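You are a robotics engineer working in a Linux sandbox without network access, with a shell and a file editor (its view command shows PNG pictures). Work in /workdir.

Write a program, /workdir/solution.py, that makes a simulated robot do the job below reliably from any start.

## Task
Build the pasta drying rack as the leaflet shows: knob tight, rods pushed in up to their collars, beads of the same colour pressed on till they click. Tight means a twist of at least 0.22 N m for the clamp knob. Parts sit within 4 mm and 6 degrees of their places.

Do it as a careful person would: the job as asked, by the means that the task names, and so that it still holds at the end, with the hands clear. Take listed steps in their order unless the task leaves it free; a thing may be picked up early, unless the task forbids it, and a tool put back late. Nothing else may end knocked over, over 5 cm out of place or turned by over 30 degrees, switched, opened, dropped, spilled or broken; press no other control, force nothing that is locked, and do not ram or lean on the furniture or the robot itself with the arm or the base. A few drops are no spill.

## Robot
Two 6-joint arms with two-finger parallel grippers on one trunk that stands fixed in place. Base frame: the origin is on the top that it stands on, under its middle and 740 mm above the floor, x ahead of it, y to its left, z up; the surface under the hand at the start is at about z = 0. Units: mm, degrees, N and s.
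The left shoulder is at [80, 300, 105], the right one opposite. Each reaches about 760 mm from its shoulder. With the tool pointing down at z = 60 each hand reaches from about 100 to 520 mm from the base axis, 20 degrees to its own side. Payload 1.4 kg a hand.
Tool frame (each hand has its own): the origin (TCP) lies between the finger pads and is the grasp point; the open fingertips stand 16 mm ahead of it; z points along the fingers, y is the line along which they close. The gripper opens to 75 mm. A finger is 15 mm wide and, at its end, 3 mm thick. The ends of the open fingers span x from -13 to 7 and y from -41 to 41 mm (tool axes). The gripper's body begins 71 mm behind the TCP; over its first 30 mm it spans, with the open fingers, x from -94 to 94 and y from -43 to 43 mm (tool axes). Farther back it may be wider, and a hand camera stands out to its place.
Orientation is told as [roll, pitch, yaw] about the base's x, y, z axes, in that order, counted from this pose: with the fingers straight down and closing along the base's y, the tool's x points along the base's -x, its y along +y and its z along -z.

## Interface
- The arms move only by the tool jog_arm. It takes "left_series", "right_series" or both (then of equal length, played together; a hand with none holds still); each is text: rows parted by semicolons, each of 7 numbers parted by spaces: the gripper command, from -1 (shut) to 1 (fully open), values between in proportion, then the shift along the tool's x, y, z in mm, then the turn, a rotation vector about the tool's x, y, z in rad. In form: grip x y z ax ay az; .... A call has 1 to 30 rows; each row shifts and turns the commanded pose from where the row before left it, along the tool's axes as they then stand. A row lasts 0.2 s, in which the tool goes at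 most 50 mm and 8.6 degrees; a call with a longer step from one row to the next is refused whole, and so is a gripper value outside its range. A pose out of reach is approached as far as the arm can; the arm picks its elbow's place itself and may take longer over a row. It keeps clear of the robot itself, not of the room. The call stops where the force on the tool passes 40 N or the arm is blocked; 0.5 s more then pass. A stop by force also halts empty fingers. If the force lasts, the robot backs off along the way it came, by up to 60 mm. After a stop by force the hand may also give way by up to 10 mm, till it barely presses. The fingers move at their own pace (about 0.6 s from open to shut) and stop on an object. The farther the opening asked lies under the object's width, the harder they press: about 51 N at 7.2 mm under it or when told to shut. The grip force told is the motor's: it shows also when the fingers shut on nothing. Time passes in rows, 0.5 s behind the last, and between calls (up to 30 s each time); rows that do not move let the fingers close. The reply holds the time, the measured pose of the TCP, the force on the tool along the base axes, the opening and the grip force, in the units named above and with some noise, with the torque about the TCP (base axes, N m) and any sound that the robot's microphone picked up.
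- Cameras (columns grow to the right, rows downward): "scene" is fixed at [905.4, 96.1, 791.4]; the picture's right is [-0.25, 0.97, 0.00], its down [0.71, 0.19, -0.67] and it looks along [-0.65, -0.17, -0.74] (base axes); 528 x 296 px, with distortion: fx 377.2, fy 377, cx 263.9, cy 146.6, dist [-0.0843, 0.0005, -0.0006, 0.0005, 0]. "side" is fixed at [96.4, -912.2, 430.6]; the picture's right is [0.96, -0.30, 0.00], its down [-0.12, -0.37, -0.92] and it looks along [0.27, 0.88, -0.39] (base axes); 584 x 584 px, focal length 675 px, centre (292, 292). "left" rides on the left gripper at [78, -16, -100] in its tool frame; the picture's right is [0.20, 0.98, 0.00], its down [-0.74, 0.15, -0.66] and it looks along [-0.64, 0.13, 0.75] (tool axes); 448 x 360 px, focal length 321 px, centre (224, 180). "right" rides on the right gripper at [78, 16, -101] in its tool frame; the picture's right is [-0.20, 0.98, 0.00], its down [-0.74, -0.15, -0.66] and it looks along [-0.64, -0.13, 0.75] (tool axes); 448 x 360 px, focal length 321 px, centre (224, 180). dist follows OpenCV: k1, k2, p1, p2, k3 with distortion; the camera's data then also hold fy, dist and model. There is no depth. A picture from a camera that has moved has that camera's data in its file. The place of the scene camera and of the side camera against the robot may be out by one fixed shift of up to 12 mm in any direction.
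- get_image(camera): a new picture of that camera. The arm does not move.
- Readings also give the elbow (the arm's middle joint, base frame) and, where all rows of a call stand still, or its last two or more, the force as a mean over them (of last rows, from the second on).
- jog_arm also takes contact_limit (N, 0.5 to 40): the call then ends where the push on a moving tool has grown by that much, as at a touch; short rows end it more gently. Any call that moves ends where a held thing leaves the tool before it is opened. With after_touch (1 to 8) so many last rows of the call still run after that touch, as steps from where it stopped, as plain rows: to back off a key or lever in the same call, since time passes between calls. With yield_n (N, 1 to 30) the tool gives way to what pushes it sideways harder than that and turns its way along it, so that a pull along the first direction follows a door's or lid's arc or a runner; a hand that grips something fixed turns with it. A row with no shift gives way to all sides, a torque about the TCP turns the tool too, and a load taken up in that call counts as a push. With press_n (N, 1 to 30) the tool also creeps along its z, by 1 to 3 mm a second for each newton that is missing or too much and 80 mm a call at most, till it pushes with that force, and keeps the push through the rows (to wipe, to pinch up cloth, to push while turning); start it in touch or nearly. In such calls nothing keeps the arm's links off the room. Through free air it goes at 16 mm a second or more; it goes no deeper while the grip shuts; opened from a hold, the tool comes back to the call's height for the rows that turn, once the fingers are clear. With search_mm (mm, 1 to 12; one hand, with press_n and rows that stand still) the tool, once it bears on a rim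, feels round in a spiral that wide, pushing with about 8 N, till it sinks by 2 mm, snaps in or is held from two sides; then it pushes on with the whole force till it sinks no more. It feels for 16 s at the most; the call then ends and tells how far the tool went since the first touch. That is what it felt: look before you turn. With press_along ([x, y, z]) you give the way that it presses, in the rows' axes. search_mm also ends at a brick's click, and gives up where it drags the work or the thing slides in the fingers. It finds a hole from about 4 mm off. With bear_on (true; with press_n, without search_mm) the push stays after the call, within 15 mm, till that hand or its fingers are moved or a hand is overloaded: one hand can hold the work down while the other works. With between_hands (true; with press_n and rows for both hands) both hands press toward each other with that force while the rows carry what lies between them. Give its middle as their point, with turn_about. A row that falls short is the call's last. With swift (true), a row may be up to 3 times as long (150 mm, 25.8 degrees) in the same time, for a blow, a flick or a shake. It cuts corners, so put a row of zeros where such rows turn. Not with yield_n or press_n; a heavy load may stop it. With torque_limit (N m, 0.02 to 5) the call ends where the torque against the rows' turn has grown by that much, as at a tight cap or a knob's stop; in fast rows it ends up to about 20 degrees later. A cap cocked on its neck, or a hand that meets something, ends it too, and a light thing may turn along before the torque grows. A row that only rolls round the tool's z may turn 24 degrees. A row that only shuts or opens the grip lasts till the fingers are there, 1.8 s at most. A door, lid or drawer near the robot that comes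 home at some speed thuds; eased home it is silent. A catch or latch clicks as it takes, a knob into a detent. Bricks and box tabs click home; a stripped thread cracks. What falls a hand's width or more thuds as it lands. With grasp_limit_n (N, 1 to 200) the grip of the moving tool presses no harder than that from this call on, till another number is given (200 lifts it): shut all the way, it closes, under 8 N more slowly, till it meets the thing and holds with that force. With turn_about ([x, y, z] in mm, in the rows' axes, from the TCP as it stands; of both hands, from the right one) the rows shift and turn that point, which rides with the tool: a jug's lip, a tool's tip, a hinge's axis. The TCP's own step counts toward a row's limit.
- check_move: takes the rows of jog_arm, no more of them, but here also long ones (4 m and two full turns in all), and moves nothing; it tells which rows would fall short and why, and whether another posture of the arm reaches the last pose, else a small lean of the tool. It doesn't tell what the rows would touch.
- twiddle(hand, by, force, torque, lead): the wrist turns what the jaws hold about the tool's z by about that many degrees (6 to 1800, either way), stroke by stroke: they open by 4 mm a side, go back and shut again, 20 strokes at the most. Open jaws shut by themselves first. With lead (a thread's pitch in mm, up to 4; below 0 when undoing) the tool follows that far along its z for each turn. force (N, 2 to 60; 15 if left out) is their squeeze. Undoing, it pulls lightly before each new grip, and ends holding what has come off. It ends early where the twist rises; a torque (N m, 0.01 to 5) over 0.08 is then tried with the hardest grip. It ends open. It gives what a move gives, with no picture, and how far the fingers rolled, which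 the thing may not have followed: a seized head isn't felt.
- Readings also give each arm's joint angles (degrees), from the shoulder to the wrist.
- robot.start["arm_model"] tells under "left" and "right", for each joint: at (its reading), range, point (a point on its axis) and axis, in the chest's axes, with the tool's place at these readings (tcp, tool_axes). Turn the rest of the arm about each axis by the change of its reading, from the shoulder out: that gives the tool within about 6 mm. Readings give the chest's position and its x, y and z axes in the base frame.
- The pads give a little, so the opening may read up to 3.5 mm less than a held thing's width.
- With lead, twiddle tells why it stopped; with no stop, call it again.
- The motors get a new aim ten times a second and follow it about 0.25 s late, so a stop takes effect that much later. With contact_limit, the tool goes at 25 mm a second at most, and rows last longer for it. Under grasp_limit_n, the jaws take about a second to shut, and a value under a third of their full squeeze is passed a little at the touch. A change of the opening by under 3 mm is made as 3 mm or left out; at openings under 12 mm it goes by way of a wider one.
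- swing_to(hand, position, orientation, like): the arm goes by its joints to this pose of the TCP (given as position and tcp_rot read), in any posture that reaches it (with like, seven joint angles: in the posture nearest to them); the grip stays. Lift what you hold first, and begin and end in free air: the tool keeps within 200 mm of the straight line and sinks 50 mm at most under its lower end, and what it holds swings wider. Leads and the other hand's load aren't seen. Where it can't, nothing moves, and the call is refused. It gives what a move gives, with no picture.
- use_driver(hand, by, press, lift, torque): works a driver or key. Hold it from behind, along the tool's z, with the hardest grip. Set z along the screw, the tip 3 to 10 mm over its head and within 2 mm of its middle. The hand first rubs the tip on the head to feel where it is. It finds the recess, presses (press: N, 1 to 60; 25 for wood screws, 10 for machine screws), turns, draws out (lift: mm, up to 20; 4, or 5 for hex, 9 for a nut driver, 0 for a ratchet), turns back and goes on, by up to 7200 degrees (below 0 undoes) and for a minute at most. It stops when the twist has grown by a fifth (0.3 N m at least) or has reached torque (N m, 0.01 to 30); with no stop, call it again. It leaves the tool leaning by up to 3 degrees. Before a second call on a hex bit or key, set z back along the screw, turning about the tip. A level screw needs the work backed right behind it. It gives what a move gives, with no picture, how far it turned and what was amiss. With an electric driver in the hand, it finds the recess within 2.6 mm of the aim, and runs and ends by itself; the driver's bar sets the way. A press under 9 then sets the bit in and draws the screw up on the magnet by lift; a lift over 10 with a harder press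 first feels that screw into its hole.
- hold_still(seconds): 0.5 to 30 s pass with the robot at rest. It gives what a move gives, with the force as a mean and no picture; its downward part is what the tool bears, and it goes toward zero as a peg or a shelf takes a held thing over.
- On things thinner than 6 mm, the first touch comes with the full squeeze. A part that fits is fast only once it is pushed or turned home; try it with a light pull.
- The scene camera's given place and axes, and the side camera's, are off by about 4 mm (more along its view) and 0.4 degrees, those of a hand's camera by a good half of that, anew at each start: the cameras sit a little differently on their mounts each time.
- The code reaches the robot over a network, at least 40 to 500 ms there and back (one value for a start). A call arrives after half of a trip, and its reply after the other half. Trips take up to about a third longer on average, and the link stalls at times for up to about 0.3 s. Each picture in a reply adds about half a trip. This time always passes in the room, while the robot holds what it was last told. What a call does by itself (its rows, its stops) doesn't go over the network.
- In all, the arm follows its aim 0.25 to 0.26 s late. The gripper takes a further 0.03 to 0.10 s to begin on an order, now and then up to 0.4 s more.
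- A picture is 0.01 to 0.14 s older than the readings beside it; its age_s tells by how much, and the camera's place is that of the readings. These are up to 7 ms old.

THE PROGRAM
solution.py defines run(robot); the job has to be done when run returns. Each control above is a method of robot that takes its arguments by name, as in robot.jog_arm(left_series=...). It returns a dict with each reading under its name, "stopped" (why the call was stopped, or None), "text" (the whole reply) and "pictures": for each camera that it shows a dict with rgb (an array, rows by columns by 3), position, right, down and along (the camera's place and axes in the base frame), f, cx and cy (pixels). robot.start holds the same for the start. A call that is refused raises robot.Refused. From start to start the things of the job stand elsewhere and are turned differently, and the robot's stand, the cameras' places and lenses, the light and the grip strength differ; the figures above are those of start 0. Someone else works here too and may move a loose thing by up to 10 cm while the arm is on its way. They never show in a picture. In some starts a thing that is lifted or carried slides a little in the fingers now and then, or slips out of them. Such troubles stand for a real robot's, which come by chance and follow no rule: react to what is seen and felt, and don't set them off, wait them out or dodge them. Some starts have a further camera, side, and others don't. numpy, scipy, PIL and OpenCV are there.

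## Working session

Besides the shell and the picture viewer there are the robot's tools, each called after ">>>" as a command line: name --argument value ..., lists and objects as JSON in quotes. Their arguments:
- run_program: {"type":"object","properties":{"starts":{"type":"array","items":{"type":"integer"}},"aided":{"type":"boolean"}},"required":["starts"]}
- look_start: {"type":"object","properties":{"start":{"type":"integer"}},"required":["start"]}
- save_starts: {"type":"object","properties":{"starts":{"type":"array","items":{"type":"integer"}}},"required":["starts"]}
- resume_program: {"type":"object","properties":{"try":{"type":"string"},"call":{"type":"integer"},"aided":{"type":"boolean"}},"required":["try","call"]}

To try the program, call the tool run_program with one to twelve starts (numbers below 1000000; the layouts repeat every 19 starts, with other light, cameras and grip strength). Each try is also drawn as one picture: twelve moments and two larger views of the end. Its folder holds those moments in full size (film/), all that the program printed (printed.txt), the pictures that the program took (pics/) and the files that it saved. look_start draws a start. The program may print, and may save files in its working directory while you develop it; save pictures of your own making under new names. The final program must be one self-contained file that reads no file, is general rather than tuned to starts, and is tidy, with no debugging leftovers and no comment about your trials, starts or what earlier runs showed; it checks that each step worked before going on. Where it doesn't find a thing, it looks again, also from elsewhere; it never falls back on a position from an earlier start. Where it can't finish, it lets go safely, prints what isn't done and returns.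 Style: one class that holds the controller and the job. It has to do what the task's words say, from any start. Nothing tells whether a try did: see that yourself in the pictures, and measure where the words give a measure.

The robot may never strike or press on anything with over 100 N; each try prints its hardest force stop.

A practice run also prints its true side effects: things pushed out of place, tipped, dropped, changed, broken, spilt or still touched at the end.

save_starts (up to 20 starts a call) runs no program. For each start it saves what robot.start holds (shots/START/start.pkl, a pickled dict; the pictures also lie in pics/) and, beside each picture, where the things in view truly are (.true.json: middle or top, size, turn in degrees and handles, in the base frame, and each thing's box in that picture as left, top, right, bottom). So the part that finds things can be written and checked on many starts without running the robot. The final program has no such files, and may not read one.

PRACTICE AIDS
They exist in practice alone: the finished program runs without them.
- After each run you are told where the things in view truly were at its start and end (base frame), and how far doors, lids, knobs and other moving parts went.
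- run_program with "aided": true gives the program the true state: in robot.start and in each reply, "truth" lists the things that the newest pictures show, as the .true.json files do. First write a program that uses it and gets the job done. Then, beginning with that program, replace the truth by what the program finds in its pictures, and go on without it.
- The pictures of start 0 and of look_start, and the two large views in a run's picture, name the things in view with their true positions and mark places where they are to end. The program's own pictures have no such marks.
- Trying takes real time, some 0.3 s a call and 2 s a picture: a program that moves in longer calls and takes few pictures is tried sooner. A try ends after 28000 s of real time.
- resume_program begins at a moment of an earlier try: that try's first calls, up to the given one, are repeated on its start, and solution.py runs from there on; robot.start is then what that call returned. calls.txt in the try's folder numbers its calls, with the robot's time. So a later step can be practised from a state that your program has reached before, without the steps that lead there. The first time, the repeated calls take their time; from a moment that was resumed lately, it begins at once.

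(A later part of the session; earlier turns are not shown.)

```bash
cd /workdir && ls && wc -l src/*.py && cat src/a_geom.py src/c_parts.py
```

```text
__pycache__
cal5.pkl
cal5b.pkl
cr.py
dev.py
devh.py
dims.json
ex1.py
ex10.py
ex11.py
ex12.py
ex13.py
ex2.py
ex3.py
ex4.py
ex5.py
ex6.py
ex7.py
ex8.py
ex9.py
ex_head.py
fitdims.py
kin.py
lg.sh
lib.py
mk.sh
mock.py
mont.py
off.py
pics
runs
sh.py
shapes_dev.py
shots
solution.py
src
start0
sv.py
t1.py
t10.py
t11.py
t12.py
t13.py
t14.py
t15.py
t16.py
t17.py
t18.py
t19.py
t2.py
t20.py
t21.py
t22.py
t23.py
t24.py
t25.py
t26.py
t27.py
t28.py
t3.py
t4.py
t5.py
t5b.py
t6.py
t7.py
t8.py
t9.py
v
  317 src/a_geom.py
  179 src/b_vision.py
  159 src/c_parts.py
  108 src/d_arm.py
  274 src/e_see.py
  212 src/f_move.py
   73 src/g_find.py
  116 src/h_hands.py
    5 src/j_job.py
    4 src/z_run.py
 1447 total
"""Builds the pasta drying rack: post, beam, disc, knob, four rods and four beads."""
from functools import lru_cache
from itertools import product
from types import SimpleNamespace

import cv2
import numpy as np
from scipy.linalg import block_diag
from scipy.sparse.csgraph import dijkstra
from scipy.spatial import ConvexHull
from scipy.spatial.transform import Rotation

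X, Y, Z = np.eye(3)
TOOL_DOWN = np.diag([-1.0, 1.0, -1.0])
PAINTS = ("any", "tray", "wood", "brown", "dark", "paper", "red", "yellow", "green", "blue")


# ---------------------------------------------------------------- poses (4 x 4, mm)

def unit(v):
    v = np.asarray(v, float)
    return v / np.maximum(np.linalg.norm(v, axis=-1, keepdims=True), 1e-12)


def rot(vector):
    """Rotation matrix of a rotation vector in radians."""
    return cv2.Rodrigues(np.asarray(vector, float))[0]


def spin(axis, degrees):
    return rot(unit(axis) * np.radians(degrees))


def rotvec(R):
    if R.trace() < -0.9:
        return Rotation.from_matrix(R).as_rotvec()
    skew = np.array([R[2, 1] - R[1, 2], R[0, 2] - R[2, 0], R[1, 0] - R[0, 1]])
    return unit(skew) * np.arctan2(np.sqrt(skew @ skew), R.trace() - 1)


def angle(a, b):
    return np.degrees(np.arccos(np.clip(unit(a) @ unit(b), -1, 1)))


def wrap(degrees, period=360.0):
    return (degrees + period / 2) % period - period / 2


def align(a, b):
    """The least rotation that takes direction a to direction b."""
    return spin(np.cross(a, b), angle(a, b))


def pose(p=(0, 0, 0), R=None):
    T = np.eye(4)
    T[:3, 3] = p
    if R is not None:
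        T[:3, :3] = R
    return T


def flat(x, y, z, yaw):
    return pose((x, y, z), spin(Z, yaw))


def yaw_of(T):
    return np.degrees(np.arctan2(T[1, 0], T[0, 0]))


def inv(T):
    return pose(-T[:3, :3].T @ T[:3, 3], T[:3, :3].T)


def apply(T, points):
    return np.asarray(points, float) @ T[:3, :3].T + T[:3, 3]


def nudge(T, step):
    """T shifted and turned along its own axes."""
    return T @ pose(step[:3], rot(step[3:]))


def offset(A, B):
    """The step for which nudge(A, step) is B."""
    D = inv(A) @ B
    return np.r_[D[:3, 3], rotvec(D[:3, :3])]


def adjoint(T):
    """Turns a small step along T's own axes into the same motion told in the base frame."""
    A = block_diag(T[:3, :3], T[:3, :3])
    A[:3, 3:] = np.cross(T[:3, 3], T[:3, :3].T).T
    return A


def doubt(shift, turn):
    """Covariance of a step from its standard deviations in mm and in degrees."""
    return np.diag(np.r_[np.ones(3) * shift, np.radians(np.ones(3) * turn)] ** 2)


def surprise(step, spread):
    return step @ np.linalg.solve(spread, step)


def size_of(step):
    """A step's length in mm and its turn in degrees."""
    return np.array([np.linalg.norm(step[:3]), np.degrees(np.linalg.norm(step[3:]))])


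def shifted(T, v):
    return pose(v) @ T


def turned(T, R, pivot):
    """T turned by R about a point of the base frame."""
    return pose(pivot - R @ pivot, R) @ T


def blend(A, B, share):
    step = rotvec(A[:3, :3].T @ B[:3, :3]) * share
    return pose(A[:3, 3] + share * (B[:3, 3] - A[:3, 3]), A[:3, :3] @ rot(step))


def heading(yaw, lean, roll=0.0):
    """Tool axes with the fingers leaning from straight down toward the compass direction yaw."""
    return spin(Z, yaw) @ spin(Y, -lean) @ spin(X, roll) @ TOOL_DOWN


# ---------------------------------------------------------------- shapes

def new_shape(paint="any"):
    """Convex solids (as planes) with a cloud of their surface points, sharp edges and round surfaces."""
    return SimpleNamespace(solids=[], cloud=np.zeros((0, 3)), centre=np.zeros(3), radius=0.0,
                           paint=PAINTS.index(paint), edges=np.zeros((0, 16)), rounds=np.zeros((0, 10)))


def add_solid(shape, corners, spacing=5.0):
    hull = ConvexHull(corners)
    shape.solids.append(np.unique(hull.equations.round(4), axis=0))
    points = [hull.points[hull.vertices]]
    for face, corner in product(range(len(hull.simplices)), range(3)):
        if hull.equations[face, :3] @ hull.equations[hull.neighbors[face, corner], :3] < 0.9999:
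            a, b = hull.points[np.delete(hull.simplices[face], corner)]
            points.append(np.linspace(a, b, int(np.linalg.norm(b - a) / spacing) + 2))
    points = np.vstack(points)
    shape.cloud = np.vstack([shape.cloud, points[np.unique(points // (0.7 * spacing), axis=0, return_index=True)[1]]])
    shape.low, shape.high = shape.cloud.min(0), shape.cloud.max(0)
    shape.centre, shape.radius = (shape.low + shape.high) / 2, np.linalg.norm(shape.high - shape.low) / 2


def add_edge_points(shape, paint, *columns):
    """Columns: point, tangent, the normals of the two faces, the side on which the paint lies."""
    rows = np.hstack(np.broadcast_arrays(*columns))
    shape.edges = np.vstack([shape.edges, np.c_[rows, np.full(len(rows), PAINTS.index(paint))]])


def add_edge(shape, paint, a, b, face_a, face_b, inward):
    a, b = np.asarray(a, float), np.asarray(b, float)
    length = np.linalg.norm(b - a)
    end = min(1.5 / length, 0.2)
    points = a + np.linspace(end, 1 - end, int(np.clip(length / 2, 3, 36)))[:, None] * (b - a)
    add_edge_points(shape, paint, points, unit(b - a), face_a, face_b, inward)


def add_outline(shape, paint, corners, normal, inside=True):
    """A mark or a hole on a flat face; the paint lies inside or outside of it."""
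    corners = np.asarray(corners, float)
    for a, b in zip(corners, np.roll(corners, -1, axis=0)):
        across = unit(np.cross(normal, b - a))
        across *= np.sign(across @ (corners.mean(0) - a)) * (1 if inside else -1)
        add_edge(shape, paint, a, b, normal, normal, across)


def add_box(shape, paint, low, high, bottom=True):
    ends = np.array([low, high], float)
    add_solid(shape, grid(*ends.T))
    for k in range(3):
        i, j = (k + 1) % 3, (k + 2) % 3
        for si, sj in ((0, 0), (0, 1), (1, 0), (1, 1)):
            a, b = ends.copy()
            a[i] = b[i] = ends[si, i]
            a[j] = b[j] = ends[sj, j]
            faces = np.eye(3)[i] * (2 * si - 1), np.eye(3)[j] * (2 * sj - 1)
            if bottom or max(a[2], b[2]) > ends[0, 2]:
                add_edge(shape, paint, a, b, *faces, -faces[0] - faces[1])


def ring(axis, count):
    u = unit(np.cross(axis, X if abs(axis[0]) < 0.9 else Y))
    turn = np.linspace(0, 2 * np.pi, count, endpoint=False)[:, None]
    return np.cos(turn) * u + np.sin(turn) * np.cross(axis, u)


def add_circle(shape, paint, centre, axis, radius, inside=True):
    """A round mark or hole on a flat face whose normal is the axis."""
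    out = ring(axis, int(np.clip(4 * radius, 14, 48)))
    add_edge_points(shape, paint, centre + radius * out, np.cross(axis, out), axis, axis, -out if inside else out)


def add_lathe(shape, paint, axis, profile, rims=(), soft=()):
    """A convex turned body from (place on the axis, radius) pairs; rims lists its sharp corners, soft its round ones."""
    profile = np.asarray(profile, float)
    add_solid(shape, np.vstack([z * axis + r * ring(axis, 12) for z, r in profile]))
    steps = np.diff(profile, axis=0)
    normals = np.vstack([(0, -1), unit(np.c_[steps[:, 0], -steps[:, 1]]), (0, 1)])
    for start, step, normal in zip(profile, steps, normals[1:]):
        count = int(np.clip(np.hypot(*step) / 1.5, 1, 40))
        for z, r in start + (np.arange(count)[:, None] + 0.5) / count * step:
            shape.rounds = np.vstack([shape.rounds, np.r_[z * axis, axis, r, normal, PAINTS.index(paint)]])
    for i in soft:
        for normal in unit(np.linspace(*normals[i:i + 2], 6)[1:-1]):
            shape.rounds = np.vstack([shape.rounds, np.r_[profile[i, 0] * axis, axis, profile[i, 1], normal,
                                                          PAINTS.index(paint)]])
    for i in rims:
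        z, r = profile[i]
        out = ring(axis, int(np.clip(4 * r, 14, 60)))
        faces = [nr * out + nz * axis for nr, nz in normals[i:i + 2]]
        add_edge_points(shape, paint, z * axis + r * out, np.cross(axis, out), *faces, -faces[0] - faces[1])


def grid(xs, ys, zs):
    return np.stack(np.meshgrid(xs, ys, zs, indexing="ij"), -1).reshape(-1, 3).astype(float)


def rectangle(half_x, half_y, z):
    return grid([-half_x, half_x], [-half_y, half_y], z)[[0, 1, 3, 2]]


def visible_edges(shape, eye):
    """Points on the edges that face the eye, the directions out of their paint, and the paints."""
    E = shape.edges
    sight = unit(eye - E[:, :3])
    across = np.cross(E[:, 3:6], sight)
    across *= -np.sign((across * E[:, 12:15]).sum(1, keepdims=True) + 1e-9)
    marks = (E[:, 6:9] == E[:, 9:12]).all(1)
    keep = np.maximum((sight * E[:, 6:9]).sum(1), (sight * E[:, 9:12]).sum(1)) > np.where(marks, 0.3, 0.1)
    keep &= np.linalg.norm(across, axis=1) > 0.15
    rows = [np.c_[E[keep, :3], unit(across[keep]), E[keep, 15]]]
    S = shape.rounds
    sight, axis = eye - S[:, :3], S[:, 3:6]
    height = (sight * axis).sum(1)
    side = sight - height[:, None] * axis
    cosine = (S[:, 6] - S[:, 8] * height / S[:, 7]) / np.maximum(np.linalg.norm(side, axis=1), 1e-6)
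    keep = np.abs(cosine) < 0.97
    S, axis, side, cosine = S[keep], axis[keep], unit(side[keep]), cosine[keep, None]
    for sign in (1, -1):
        out = cosine * side + sign * np.sqrt(1 - cosine ** 2) * np.cross(axis, side)
        rows.append(np.c_[S[:, :3] + S[:, 6:7] * out, S[:, 7:8] * out + S[:, 8:9] * axis, S[:, 9]])
    rows = np.vstack(rows)
    return rows[:, :3], rows[:, 3:6], rows[:, 6].astype(int)


def hidden(eye, points, blockers):
    """Which points lie behind one of the blockers, given as (shape, pose, margin)."""
    result = np.zeros(len(points), bool)
    for shape, T, margin in blockers:
        start, rays = apply(inv(T), eye), (points - eye) @ T[:3, :3]
        share = np.clip(rays @ (shape.centre - start) / (rays * rays).sum(1), 0, 1)[:, None]
        if not (np.linalg.norm(start + share * rays - shape.centre, axis=1) < shape.radius + 2).any():
            continue
        for planes in shape.solids:
            height = planes[:, :3] @ start + planes[:, 3] - margin
            slope = rays @ planes[:, :3].T
            slope[np.abs(slope) < 1e-9] = 1e-9
            cross = -height / slope
            enter = np.maximum(np.where(slope < 0, cross, 0).max(1), 0)
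            leave = np.minimum(np.where(slope > 0, cross, 1).min(1), 1)
            result |= enter < leave
    return result


def gap_between(first, second, limit):
    """About how far two bodies, given as (shape, pose), are apart, as far as that is under the limit."""
    centres = [apply(T, shape.centre) for shape, T in (first, second)]
    if np.linalg.norm(centres[0] - centres[1]) > first[0].radius + second[0].radius + limit:
        return limit
    for (shape, T), (other, U) in ((first, second), (second, first)):
        points = apply(inv(T) @ U, other.cloud)
        points = points[((points > shape.low - max(limit, 0)) & (points < shape.high + max(limit, 0))).all(1)]
        if len(points):
            limit = min(limit, *((points @ planes[:, :3].T + planes[:, 3]).max(1).min() for planes in shape.solids))
    return limit


# ---------------------------------------------------------------- pictures

def project(view, points):
    local = apply(inv(view.T), points)
    depth = np.maximum(local[..., 2:], 1e-3)
    return local[..., :2] / depth * view.f + view.centre


def in_frame(view, pixels, border=2):
    height, width = view.rgb.shape[:2]
    return ((pixels >= border) & (pixels <= (width - 1 - border, height - 1 - border))).all(-1)


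def ray(view, pixel):
    pixel = np.asarray(pixel, float)
    local = np.concatenate([(pixel - view.centre) / view.f, np.ones(pixel.shape[:-1] + (1,))], axis=-1)
    return unit(local @ view.T[:3, :3].T)


def on_level(view, pixel, z):
    """Where the sight line of a pixel meets the level z."""
    sight = ray(view, pixel)
    return view.T[:3, 3] + sight * (z - view.T[2, 3]) / np.minimum(sight[..., 2:], -1e-3)


def sample(image, pixels):
    """Interpolated values of an image at an array of pixel places."""
    places = np.clip(pixels, -9, 9999).astype(np.float32).reshape(-1, 1, 2)
    parts = [cv2.remap(image, places[i:i + 30000], None, cv2.INTER_LINEAR, borderMode=cv2.BORDER_REPLICATE)
             for i in range(0, len(places), 30000)]
    values = np.concatenate(parts) if parts else np.zeros(0, np.float32)
    return values.reshape(pixels.shape[:-1] + image.shape[2:])



# ---------------------------------------------------------------- the parts (sizes in mm)

HOLES = {"red": -88.0, "yellow": -42.0, "green": 42.0, "blue": 88.0}
BASE_TOP, TRAY_TOP, HOLDER_TOP = 30.0, 16.0, 8.0
POST_FOOT, POST_SHOULDER, POST_NECK, POST_TOP = 22.0, 130.3, 155.0, 181.0
BEAM_HALF = np.array([108.0, 15.0, 13.0])
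DISC_TOP, KNOB_TOP = 12.0, 30.0
ROD_TIP, COLLAR_FACE = 120.0, -15.0


def base_shape():
    shape = new_shape("wood")
    add_box(shape, "wood", (-95, -75, 3), (95, 75, BASE_TOP))
    add_outline(shape, "wood", rectangle(14.2, 9.2, BASE_TOP), Z, inside=False)
    return shape


def tray_shape():
    shape = new_shape("tray")
    add_box(shape, "tray", (-120, -120, 0), (120, 120, TRAY_TOP))
    return shape


def holder_shape():
    shape = new_shape("tray")
    add_box(shape, "tray", (-100, -140, 0), (100, 140, HOLDER_TOP))
    for y in (-75, 75):
        add_box(shape, "tray", (-95, y - 4.8, HOLDER_TOP), (95, y + 4.8, 24), bottom=False)
    return shape


def leaflet_shape():
    """The leaning sheet and its stand; the origin is the middle of the sheet's foot."""
    shape = new_shape("paper")
    sheet = np.array([(0, -210, 2), (0, 210, 2), (111, 210, 265), (111, -210, 265)], float)
    add_solid(shape, np.vstack([sheet, grid(193, [-210, 210], 0)]), 10)
    add_outline(shape, "paper", sheet, unit((-265, 0, 111)))
    return shape


def post_shape():
    shape = new_shape("brown")
    add_box(shape, "brown", (-13.4, -9, 0), (13.4, 9, POST_FOOT))
    add_box(shape, "brown", (-17.3, -12.7, POST_FOOT), (17.3, 12.7, POST_SHOULDER))
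    add_box(shape, "brown", (-12.5, -7.9, POST_SHOULDER), (12.5, 7.9, POST_NECK), bottom=False)
    add_lathe(shape, "any", Z, [(POST_NECK, 3.6), (POST_TOP - 0.7, 3.6), (POST_TOP, 3)], [2])
    return shape


def beam_shape():
    """x runs from the red hole to the blue one; the rings are on the -y side."""
    shape = new_shape("wood")
    side, top = BEAM_HALF[1:]
    add_box(shape, "wood", -BEAM_HALF, BEAM_HALF)
    add_outline(shape, "wood", rectangle(13.2, 8.2, top), Z, inside=False)
    for colour, x in HOLES.items():
        add_outline(shape, colour, [(x - 11, -12, top), (x + 11, -12, top), (x, 12, top)], Z)
        add_circle(shape, colour, np.array([x, -side, 0]), -Y, 11)
        add_circle(shape, "any", np.array([x, -side, 0]), -Y, 5.2)
        add_circle(shape, "wood", np.array([x, side, 0]), Y, 5.2, inside=False)
    return shape


def disc_shape():
    shape = new_shape("brown")
    add_lathe(shape, "brown", Z, [(0, 18.2), (DISC_TOP, 18.2)], [0, 1])
    add_circle(shape, "brown", DISC_TOP * Z, Z, 4.3, inside=False)
    return shape


def knob_shape():
    shape = new_shape("dark")
    add_lathe(shape, "dark", Z, [(0, 9.7), (16, 9.7)], [0])
    add_lathe(shape, "dark", Z, [(16, 14.9), (17.5, 16.2), (KNOB_TOP - 2, 16.2), (KNOB_TOP, 14.2)], soft=range(4))
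    return shape


def rod_shape(colour):
    """y runs from the head to the tip."""
    shape = new_shape("wood")
    add_lathe(shape, "wood", Y, [(108, 3.8), (ROD_TIP - 1, 3.8), (ROD_TIP, 3)], [2])
    add_lathe(shape, "wood", Y, [(COLLAR_FACE, 5), (108, 5)], [1])
    add_lathe(shape, "wood", Y, [(-96, 5), (-23, 5)])
    add_lathe(shape, colour, Y, [(-22.8, 9.1), (COLLAR_FACE, 9.1)], [0, 1])
    add_lathe(shape, colour, Y, [(-120, 3), (-118, 6.6), (-112.7, 10.8), (-103.6, 10.8), (-97.5, 6.6), (-95.5, 5)],
              soft=range(5))
    return shape


def bead_shape(colour):
    """The bore opens toward -y."""
    shape = new_shape(colour)
    add_lathe(shape, colour, Y, [(-11, 7.3), (-7.5, 10.2), (7.3, 10.2), (11, 6.3)], [0], [1, 2, 3])
    add_circle(shape, colour, -11 * Y, -Y, 4.4, inside=False)
    return shape


@lru_cache(maxsize=None)
def hand_shape(gap, camera=True):
    """The gripper in its tool frame."""
    shape = new_shape()
    levels = [(16, -5, 6.4, 2.6), (13, -10, 6.5, 3), (-13, -28, 7.4, 6.8), (-30, -40, 8, 13.2), (-48, -76, 9, 20),
              (-49, -94, 11, 22), (-62, -94, 11, 22)]
    for side in (1, -1):
        for part in (levels[:3], levels[2:4], levels[3:5], levels[5:]):
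            add_solid(shape, np.vstack([grid([x0, x1], [side * gap / 2, side * (gap / 2 + thick)], z)
                                        for z, x0, x1, thick in part]))
    add_solid(shape, grid([-90, 8], [-45, 45], [-85, -56]), 8)
    add_solid(shape, np.vstack([(-44, 0, z) + 33 * ring(Z, 8) for z in (-85, -190)]), 10)
    if camera:
        add_solid(shape, grid([62, 96], [-33, 33], [-118, -84]), 8)
        add_solid(shape, np.vstack([grid(62, [-22, 22], [-118, -100]), grid(-14, [-10, 10], [-150, -130])]), 10)
    return shape


def finger_outline():
    """The open fingers as their own camera sees them."""
    shape = new_shape()
    for side in (1, -1):
        points = np.array([(6.3, 40.1, 15.1), (7.3, 44.3, -13.1), (8.3, 54.5, -40), (-10.5, 37.9, 12),
                           (-39.8, 37.9, -30), (6.3, 37.9, 15.1)]) * (1, side, 1)
        for a, b, inward in ((0, 1, -side * Y), (1, 2, -side * Y), (3, 4, side * Y), (5, 0, -Z)):
            add_edge(shape, "any", points[a], points[b], X, X, inward)
    return shape


def tube_shape(a, b, radius):
    shape = new_shape()
    ball = np.vstack([ring(Z, 8), np.eye(3), -np.eye(3), unit(grid(*[[-1, 1]] * 3))]) * radius
    add_solid(shape, np.vstack([a + ball, b + ball]), 15)
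    return shape


POINT = tube_shape(np.zeros(3), np.zeros(3), 1)


def grips(points, yaw, leans):
    return [pose(point, heading(yaw, lean)) for lean in leans for point in points]


def new_kind(width, gap, axes, sames, grasps):
    """How a kind of part is handled: its width in the jaws and their opening for it, its axes that the jaws
    square, the turns (about the first axis) that leave it looking the same, and the tool's poses on it, best first."""
    return SimpleNamespace(width=width, gap=gap, axes=axes, sames=[pose(R=spin(axes[0], turn)) for turn in sames],
                           grasps=grasps, liking=lambda T, arm: abs(T[2, 1]) * 12
                           + abs(wrap(yaw_of(T @ pose(R=TOOL_DOWN)) - bearing(arm, T[:3, 3]))) / 30)


APPROACH = 50.0
KINDS = {
    "post": new_kind(25.5, 56, (Z, X), (0, 180), grips([(0, 0, 116)], 0, (25, 32, 40, 18))),
    "beam": new_kind(30, 56, (X, Z), (0,), grips([(0, 0, 7)], 0, (32, 38, 43, 25))),
    "disc": new_kind(37, 56, (Z,), range(0, 360, 15), grips([(-8, 0, 18.8)], 0, (30, 38))),
    "knob": new_kind(32, 54, (Z,), range(0, 360, 15), grips([(-4, 0, 25)], 0, (35, 42, 28))),
    "rod": new_kind(10, 30, (Y,), range(0, 360, 10), grips([(0, -55, 1)], 90, (30, 38, 22))),
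    "bead": new_kind(20.5, 40, (Y,), range(0, 360, 10), grips([(0, 6, 9)], -90, (30, 38))),
}
```

```bash
cd /workdir && cat src/b_vision.py src/d_arm.py
```

```text
def ramp(value, low, high):
    return np.clip((value - low) / (high - low), 0, 1)


def paint_maps(rgb):
    """For each paint, how well each pixel agrees with it (0 to 1)."""
    smooth = cv2.GaussianBlur(rgb.astype(np.float32), (0, 0), 0.8)
    level = np.log(smooth + 6)
    warm, gold = level[..., 0] - level[..., 1], level[..., 1] - level[..., 2]
    bright = smooth.max(2)
    washed = ramp(bright, 235, 252)
    maps = {
        "any": np.ones_like(warm),
        "tray": ramp(warm - 0.1 * gold, 0.02, -0.06) * ramp(warm, -0.36, -0.26) * ramp(gold, 0.2, 0.32)
        * ramp(gold, 1.15, 0.95),
        "wood": ramp(gold + 0.25 * washed, 0.5, 0.6) * ramp(gold - 1.5 * warm, 0.05, 0.17) * ramp(bright, 35, 60)
        * ramp(warm + 0.2 * washed, 0.14, 0.22) * ramp(gold - 2 * warm - 0.15 * washed, 0.5, 0.35),
        "brown": ramp(warm, 0.32, 0.42) * ramp(gold - 0.75 * warm, -0.1, 0.1),
        "dark": ramp(bright, 150, 90) * ramp(warm, -0.04, 0.04) * ramp(warm, 0.34, 0.24) * ramp(gold, 0.62, 0.48),
        "paper": ramp(bright, 70, 110) * ramp(warm, -0.06, 0.0) * ramp(warm + gold, 0.62, 0.48) * ramp(gold, 0.0, 0.08),
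        "red": ramp(warm, 0.35, 0.55) * ramp(gold - 0.75 * warm, 0.1, -0.05),
        "yellow": ramp(gold - 2 * warm, 0.35, 0.55) * ramp(warm, -0.06, 0.02) * ramp(gold, 0.55, 0.7)
        * ramp(bright, 50, 90),
        "green": ramp(warm - 0.5 * gold, -0.44, -0.6) * ramp(warm, -0.08, -0.18),
        "blue": ramp(gold + warm, 0.2, -0.05),
    }
    return np.stack([maps[name] for name in PAINTS], -1).astype(np.float32)


def new_view(picture):
    """A picture without its lens's distortion, with the camera's given pose and the paint maps."""
    rgb, centre = np.asarray(picture["rgb"]), np.array([picture["cx"], picture["cy"]]) - 0.5
    if picture.get("dist") is not None:
        lens = np.array([[picture["f"], 0, centre[0]], [0, picture["f"], centre[1]], [0, 0, 1]])
        rgb = cv2.undistort(rgb, lens, np.asarray(picture["dist"], float))
    axes = Rotation.from_matrix(np.array([picture["right"], picture["down"], picture["along"]]).T).as_matrix()
    smooth = cv2.GaussianBlur(rgb.astype(np.float32), (0, 0), 0.6)
    return SimpleNamespace(T=pose(picture["position"], axes), f=picture["f"], centre=centre, rgb=rgb, smooth=smooth,
                           coarse=np.log(cv2.GaussianBlur(smooth, (0, 0), 1.0) + 30), paints=paint_maps(rgb))


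def patched(shots):
    """One picture from (picture, bodies) pairs of a fixed camera, each pixel from where the bodies are farthest."""
    view, rooms = new_view(shots[0][0]), []
    for _, bodies in shots:
        free = np.ones(view.rgb.shape[:2], np.uint8)
        for shape, T in bodies:
            corners = np.clip(project(view, apply(T, shape.cloud)), -5000, 5000).astype(np.int32)
            cv2.fillConvexPoly(free, cv2.convexHull(corners), 0)
        rooms.append(cv2.distanceTransform(free, cv2.DIST_L2, 3) - cv2.distanceTransform(1 - free, cv2.DIST_L2, 3))
    choice = np.argmax(rooms, axis=0)[None, ..., None]
    return dict(shots[0][0], rgb=np.take_along_axis(np.array([shot[0]["rgb"] for shot in shots]), choice, 0)[0])


def paint_at(view, pixels, paints):
    """Agreement of the pixels (one row of them for each entry of paints) with those paints."""
    height, width = view.rgb.shape[:2]
    column = np.clip(np.rint(pixels[..., 0]), 0, width - 1).astype(int)
    row = np.clip(np.rint(pixels[..., 1]), 0, height - 1).astype(int)
    return view.paints[row, column, paints.reshape((-1,) + (1,) * (pixels.ndim - 2))]


def outline(view, shape, T, blockers):
    """The shape's edge points that the view should show; borders are those at which their paint ends."""
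    eye = view.T[:3, 3]
    points, outs, paints = visible_edges(shape, apply(inv(T), eye))
    world = apply(T, points)
    pixels = project(view, world)
    keep = in_frame(view, pixels, 4) & ((world - eye) @ view.T[:3, 2] > 20)
    keep[keep] = ~hidden(eye, world[keep], [(shape, T, -0.3), *blockers])
    world, outs = world[keep], outs[keep] @ T[:3, :3].T
    beyond = 2 * (world + 2 * outs) - eye
    alike = [(shape, T, 0), *(body for body in blockers if body[0].paint == shape.paint)]
    borders = (paints[keep] > 0) & ((paints[keep] != shape.paint) | ~hidden(eye, beyond, alike))
    return SimpleNamespace(points=points[keep], pixels=pixels[keep], normals=unit((outs @ view.T[:3, :3])[:, :2]),
                           outs=outs, paints=paints[keep], borders=borders, share=keep.sum() / max(len(keep), 1))


def edge_profiles(view, edges, reach):
    """For the places along each edge point's normal: their worth with and nearly without the paint, and offsets."""
    steps = np.arange(-reach - 2, reach + 3)
    line = edges.pixels[:, None] + steps[:, None] * edges.normals[:, None]
    along = edges.normals[:, None, ::-1] * (1.2, -1.2)
    colour = sum(sample(view.smooth, line + k * along) for k in (-1, 0, 1)) / 3
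    slope = np.linalg.norm(colour[:, 2:] - colour[:, :-2], axis=2)
    before, middle, after = slope[:, :-2], slope[:, 1:-1], slope[:, 2:]
    peak = (middle >= before) & (middle > after)
    places = steps[2:-2] + np.where(peak, 0.5 * (after - before) / np.maximum(2 * middle - before - after, 1e-3), 0)
    contrast = middle / (colour[:, 2:-2].mean(2) + 30)
    own = paint_at(view, line[:, 2:-2] - 2 * edges.normals[:, None], edges.paints)
    own *= 1 - edges.borders[:, None] * paint_at(view, line[:, 2:-2] + 2.5 * edges.normals[:, None], edges.paints)
    strength = peak * ramp(contrast, 0.05, 0.2) * in_frame(view, line[:, 2:-2])
    return strength * (0.35 + 0.65 * own), strength * (0.75 + 0.25 * own), places


def edge_slopes(view, T, edges):
    """How far each edge point moves along its normal, in pixels, for a nudge of the shape."""
    in_view = inv(view.T) @ T
    local = apply(in_view, edges.points)
    n, depth = edges.normals, local[:, 2:]
    push = np.c_[n, -(n * local[:, :2]).sum(1, keepdims=True) / depth] * view.f / depth @ in_view[:3, :3]
    return np.c_[push, np.cross(edges.points, push)]


def fit_edges(view, shape, start, expected, spread, blockers, reach=8):
    """Fits a shape to the picture's edges, from start on, held to expected by the covariance spread."""
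    T, firmness = start, np.linalg.inv(spread + np.diag([1e-4] * 3 + [1e-8] * 3))
    for reach in (reach, max(reach // 2, 3), 3, 2):
        edges = outline(view, shape, T, blockers)
        if len(edges.points) < 10:
            return None
        worth, strength, places = edge_profiles(view, edges, reach + 1)
        slopes, pull = edge_slopes(view, T, edges), offset(T, expected)
        rows, step = np.arange(len(worth)), np.zeros(6)
        for width in np.geomspace(reach * 0.6, max(reach * 0.2, 0.6), 5):
            miss = places - (slopes @ step)[:, None]
            votes = worth / (1 + (miss / width) ** 2) ** 2
            best = votes.argmax(1)
            weight = votes[rows, best] / (0.6 + width) ** 2
            information = slopes.T @ (slopes * weight[:, None])
            step = np.linalg.solve(information + firmness, slopes.T @ (weight * places[rows, best]) + firmness @ pull)
        T = nudge(T, step)
    support = (strength * np.exp(-(miss / 1.3) ** 2)).max(1)
    colours = paint_at(view, edges.pixels - 2 * edges.normals, edges.paints)[edges.paints >= PAINTS.index("red")]
    return SimpleNamespace(T=T, information=information, match=support.mean(), count=len(support), edges=edges,
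                           support=support, colours=colours)


def sight_doubt(view, fit):
    """How wrong a fit's distance may be, since blur and rounded edges change a thing's size in the picture."""
    sight = apply(inv(fit.T), view.T[:3, 3]) - fit.edges.points.mean(0)
    sight = np.r_[sight * 0.6 / np.ptp(fit.edges.pixels, axis=0).mean(), 0, 0, 0]
    return np.outer(sight, sight)


def border_score(view, inner, outer, paints):
    """For points just inside and outside of a border: how well the picture shows the paint ending there."""
    inner, outer = project(view, inner), project(view, outer)
    seen = in_frame(view, inner) & in_frame(view, outer)
    contrast = ramp(np.linalg.norm(sample(view.coarse, inner) - sample(view.coarse, outer), axis=-1), 0.08, 0.3)
    return (seen * (0.3 * contrast + 0.7 * (paint_at(view, inner, paints) - paint_at(view, outer, paints)))).sum(0)


def border_points(view, shape, T, count):
    """Some points on a shape's borders, whether in the picture or not, their ways outward and their paints."""
    wide = SimpleNamespace(T=pose(view.T[:3, 3], align(Z, T[:3, 3] - view.T[:3, 3])), f=0.1, centre=view.centre,
                           rgb=view.rgb)
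    edges = outline(wide, shape, T, [])
    rows = np.flatnonzero(edges.borders)
    if len(rows):
        shares = np.cumsum(np.bincount(edges.paints[rows])[edges.paints[rows]] ** -0.6)
        rows = rows[np.searchsorted(shares, np.linspace(0, shares[-1], count))]
    return apply(T, edges.points[rows]), edges.outs[rows], edges.paints[rows]


def search_places(view, shape, rests, centre, reach, step, count=5):
    """The likeliest poses of a shape that lies as one of the rests, shifted to within reach of centre."""
    cells = int(np.ceil(reach / 80))
    middles = (np.arange(cells) - (cells - 1) / 2) * 2 * reach / cells
    shifts, found = grid(*[np.arange(-reach / cells, reach / cells + 1, step)] * 2, 0), []
    for middle, rest in product(grid(centre[0] + middles, centre[1] + middles, 0), rests):
        points, outs, paints = border_points(view, shape, shifted(rest, middle), 60)
        points, outs = points[:, None] + shifts, 0.7 * step * outs[:, None]
        score = border_score(view, points - outs, points + outs, paints) / 60
        found.append((score.max(), shifted(rest, middle + shifts[score.argmax()])))
    return sorted(found, key=lambda entry: -entry[0])[:count]


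def search_tilt(views, bodies):
    """The turn of a camera, the same in all of its views, by which they agree best with the known bodies."""
    turns = Rotation.from_rotvec(np.radians(grid(*[np.arange(-9, 9.1, 0.75)] * 2, np.arange(-7.5, 8, 1.5))))
    score = 0
    for view, (shape, T) in product(views, bodies):
        points, outs, paints = border_points(view, shape, T, 50)
        ends = [np.einsum("kji,nj->nki", turns.as_matrix(), apply(inv(view.T), points + side * outs))
                for side in (-6, 6)]
        score = score + border_score(view, *(apply(view.T, end) for end in ends), paints)
    return turns[score.argmax()].as_matrix()


# ---------------------------------------------------------------- the arms

HANDS = ("left", "right")
OTHER = {"left": "right", "right": "left"}
FULL_GAP = 75.0
SELF_GUARD = 26.0
STIFFNESS = np.radians([80, 80, 80, 10, 10, 10])  # N m for each degree by which a joint trails its command
FRICTION = 0.2  # degrees by which a moving joint trails its command
LINK_MASSES = (1.4, 1.0, 0.45, 0.4, 0.7)
# Joint errors in degrees, by rows: fixed offset, sag for each N m, backlash, and what is new after each move.
JOINT_ERRORS = np.array([[0, -0.2, 0, 0, 0, 0], [0, 0.05, 0.12, 0.1, 0.1, 0],
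                         [-0.12, -0.03, -0.02, -0.02, -0.03, -0.02], [0, 0, 0, 0, 0, 0]])
JOINT_DOUBTS = np.array([[0.8, 0.6, 1.3, 3, 3, 2.5], [0.01, 0.08, 0.15, 0.25, 0.4, 0.01], [0.05] * 6,
                         [0.05, 0.05, 0.06, 0.1, 0.1, 0.1]])


def new_arm(model, chest):
    joints = [i for i, (low, high) in enumerate(model["range"]) if high > low]
    points = np.array(model["point"])[joints] + chest
    tool = pose(np.add(model["tcp"], chest), Rotation.from_matrix(np.array(model["tool_axes"]).T).as_matrix())
    foot = points[0] * (1, 1, 0)
    return SimpleNamespace(
        joints=joints, zero=np.array(model["at"])[joints], limits=np.array(model["range"])[joints].T, points=points,
        axes=unit(np.array(model["axis"])[joints]), tool=tool, foot=foot,
        links=[tube_shape(foot + 20 * Z, foot + 90 * Z, 48), tube_shape(points[1], points[2], 36),
               tube_shape(points[2], points[3], 40), tube_shape(points[3], points[4], 42)],
        errors=JOINT_ERRORS.copy(), shift=np.zeros(3), play=np.zeros(6), q=np.array(model["at"])[joints],
        slack=np.zeros(6), sag=np.zeros(6), push=np.zeros(6), grip=1.0, held=None)


def chain(arm, q):
    """The tool's pose, a point and the axis of each joint, and how each link has moved from the model."""
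    T, links = np.eye(4), []
    for point, turn in zip(arm.points, arm.axes * np.radians(q - arm.zero)[:, None]):
        R = rot(turn)
        T = T @ pose(point - R @ point, R)
        links.append(T)
    links = np.array(links)
    points = np.einsum("kij,kj->ki", links[:, :3, :3], arm.points) + links[:, :3, 3]
    return T @ arm.tool, points, np.einsum("kij,kj->ki", links[:, :3, :3], arm.axes), links


def error_factors(arm, q):
    """What the rows of the joint errors are multiplied by in this posture."""
    T, points, axes, _ = chain(arm, q)
    centres = np.vstack([(points[1:3] + points[2:4]) / 2, points[4:], points[5] + 50 * T[:3, 2]])
    weights = np.triu(np.ones((6, 5)), -1) * LINK_MASSES * 9.81e-3
    levers = weights @ centres - weights.sum(1, keepdims=True) * points
    return np.array([np.ones(6), (np.cross(levers, -Z) * axes).sum(1), arm.play, np.ones(6)])


def joint_errors(arm, q):
    return (arm.errors * error_factors(arm, q)).sum(0)


def bearing(arm, point):
    """The compass direction of a point as seen from the arm's foot."""
    return np.degrees(np.arctan2(point[1] - arm.foot[1], point[0] - arm.foot[0]))


def solve_joints(arm, T, q=None):
    """The joint angles that put the model's tool at T, found from q on; None where there are none."""
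    if q is None:
        turn = bearing(arm, apply(T, apply(inv(arm.tool), arm.points[5])))
        roll = wrap(yaw_of(T @ pose(R=TOOL_DOWN)) - turn)
        q = np.array([turn * arm.axes[0, 2], 10, 90, 55, 90, np.clip(roll, -110, 110) * arm.axes[5, 2]])
    for _ in range(30):
        now, points, axes, _ = chain(arm, q)
        miss = np.r_[T[:3, 3] - now[:3, 3], 200 * rotvec(T[:3, :3] @ now[:3, :3].T)]
        if miss @ miss < 1e-3:
            return q
        slopes = np.c_[np.cross(axes, now[:3, 3] - points), 200 * axes]
        step = np.degrees(np.linalg.solve(slopes @ slopes.T + 25 * np.eye(6), slopes @ miss))
        q = q + step * min(1, 25 / np.abs(step).max())
    return None


def joint_room(arm, q):
    """How many degrees the nearest joint is from its stop."""
    return -np.inf if q is None else min((q - arm.limits[0]).min(), (arm.limits[1] - q).min())


def flex(arm, q, force, twist=(0, 0, 0), point=(0, 0, 0)):
    """By how many degrees the command must lead the joints for the tool to exert a force (N) and a twist (N m)."""
    T, points, axes, _ = chain(arm, q)
    return ((np.cross(apply(T, point) - points, force) / 1000 + twist) * axes).sum(1) / STIFFNESS


def tool_reading(reply, hand):
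    turn = Rotation.from_euler("xyz", reply[hand + "_tcp_rot"], degrees=True).as_matrix()
    return pose(reply[hand + "_position"], turn @ TOOL_DOWN)


def paced(poses, pace):
    """Poses along the given ones, at most pace mm apart (a degree counts as 6 mm), starting and ending gently."""
    steps = [offset(a, b) for a, b in zip(poses, poses[1:])]
    marks = np.r_[0, np.cumsum([max(*size_of(step) * (1, 6), 1e-6) for step in steps])]
    count = 1
    while True:
        lengths = np.minimum(np.minimum(np.arange(count) + 1, count - np.arange(count)) / 3, 1)
        if lengths.sum() * pace >= marks[-1]:
            break
        count += 1
    places = np.interp(np.cumsum(lengths) / lengths.sum() * marks[-1], marks, np.arange(len(poses)))
    starts = np.minimum(places.astype(int), len(steps) - 1)
    return [blend(poses[i], poses[i + 1], place - i) for i, place in zip(starts, places)]
```

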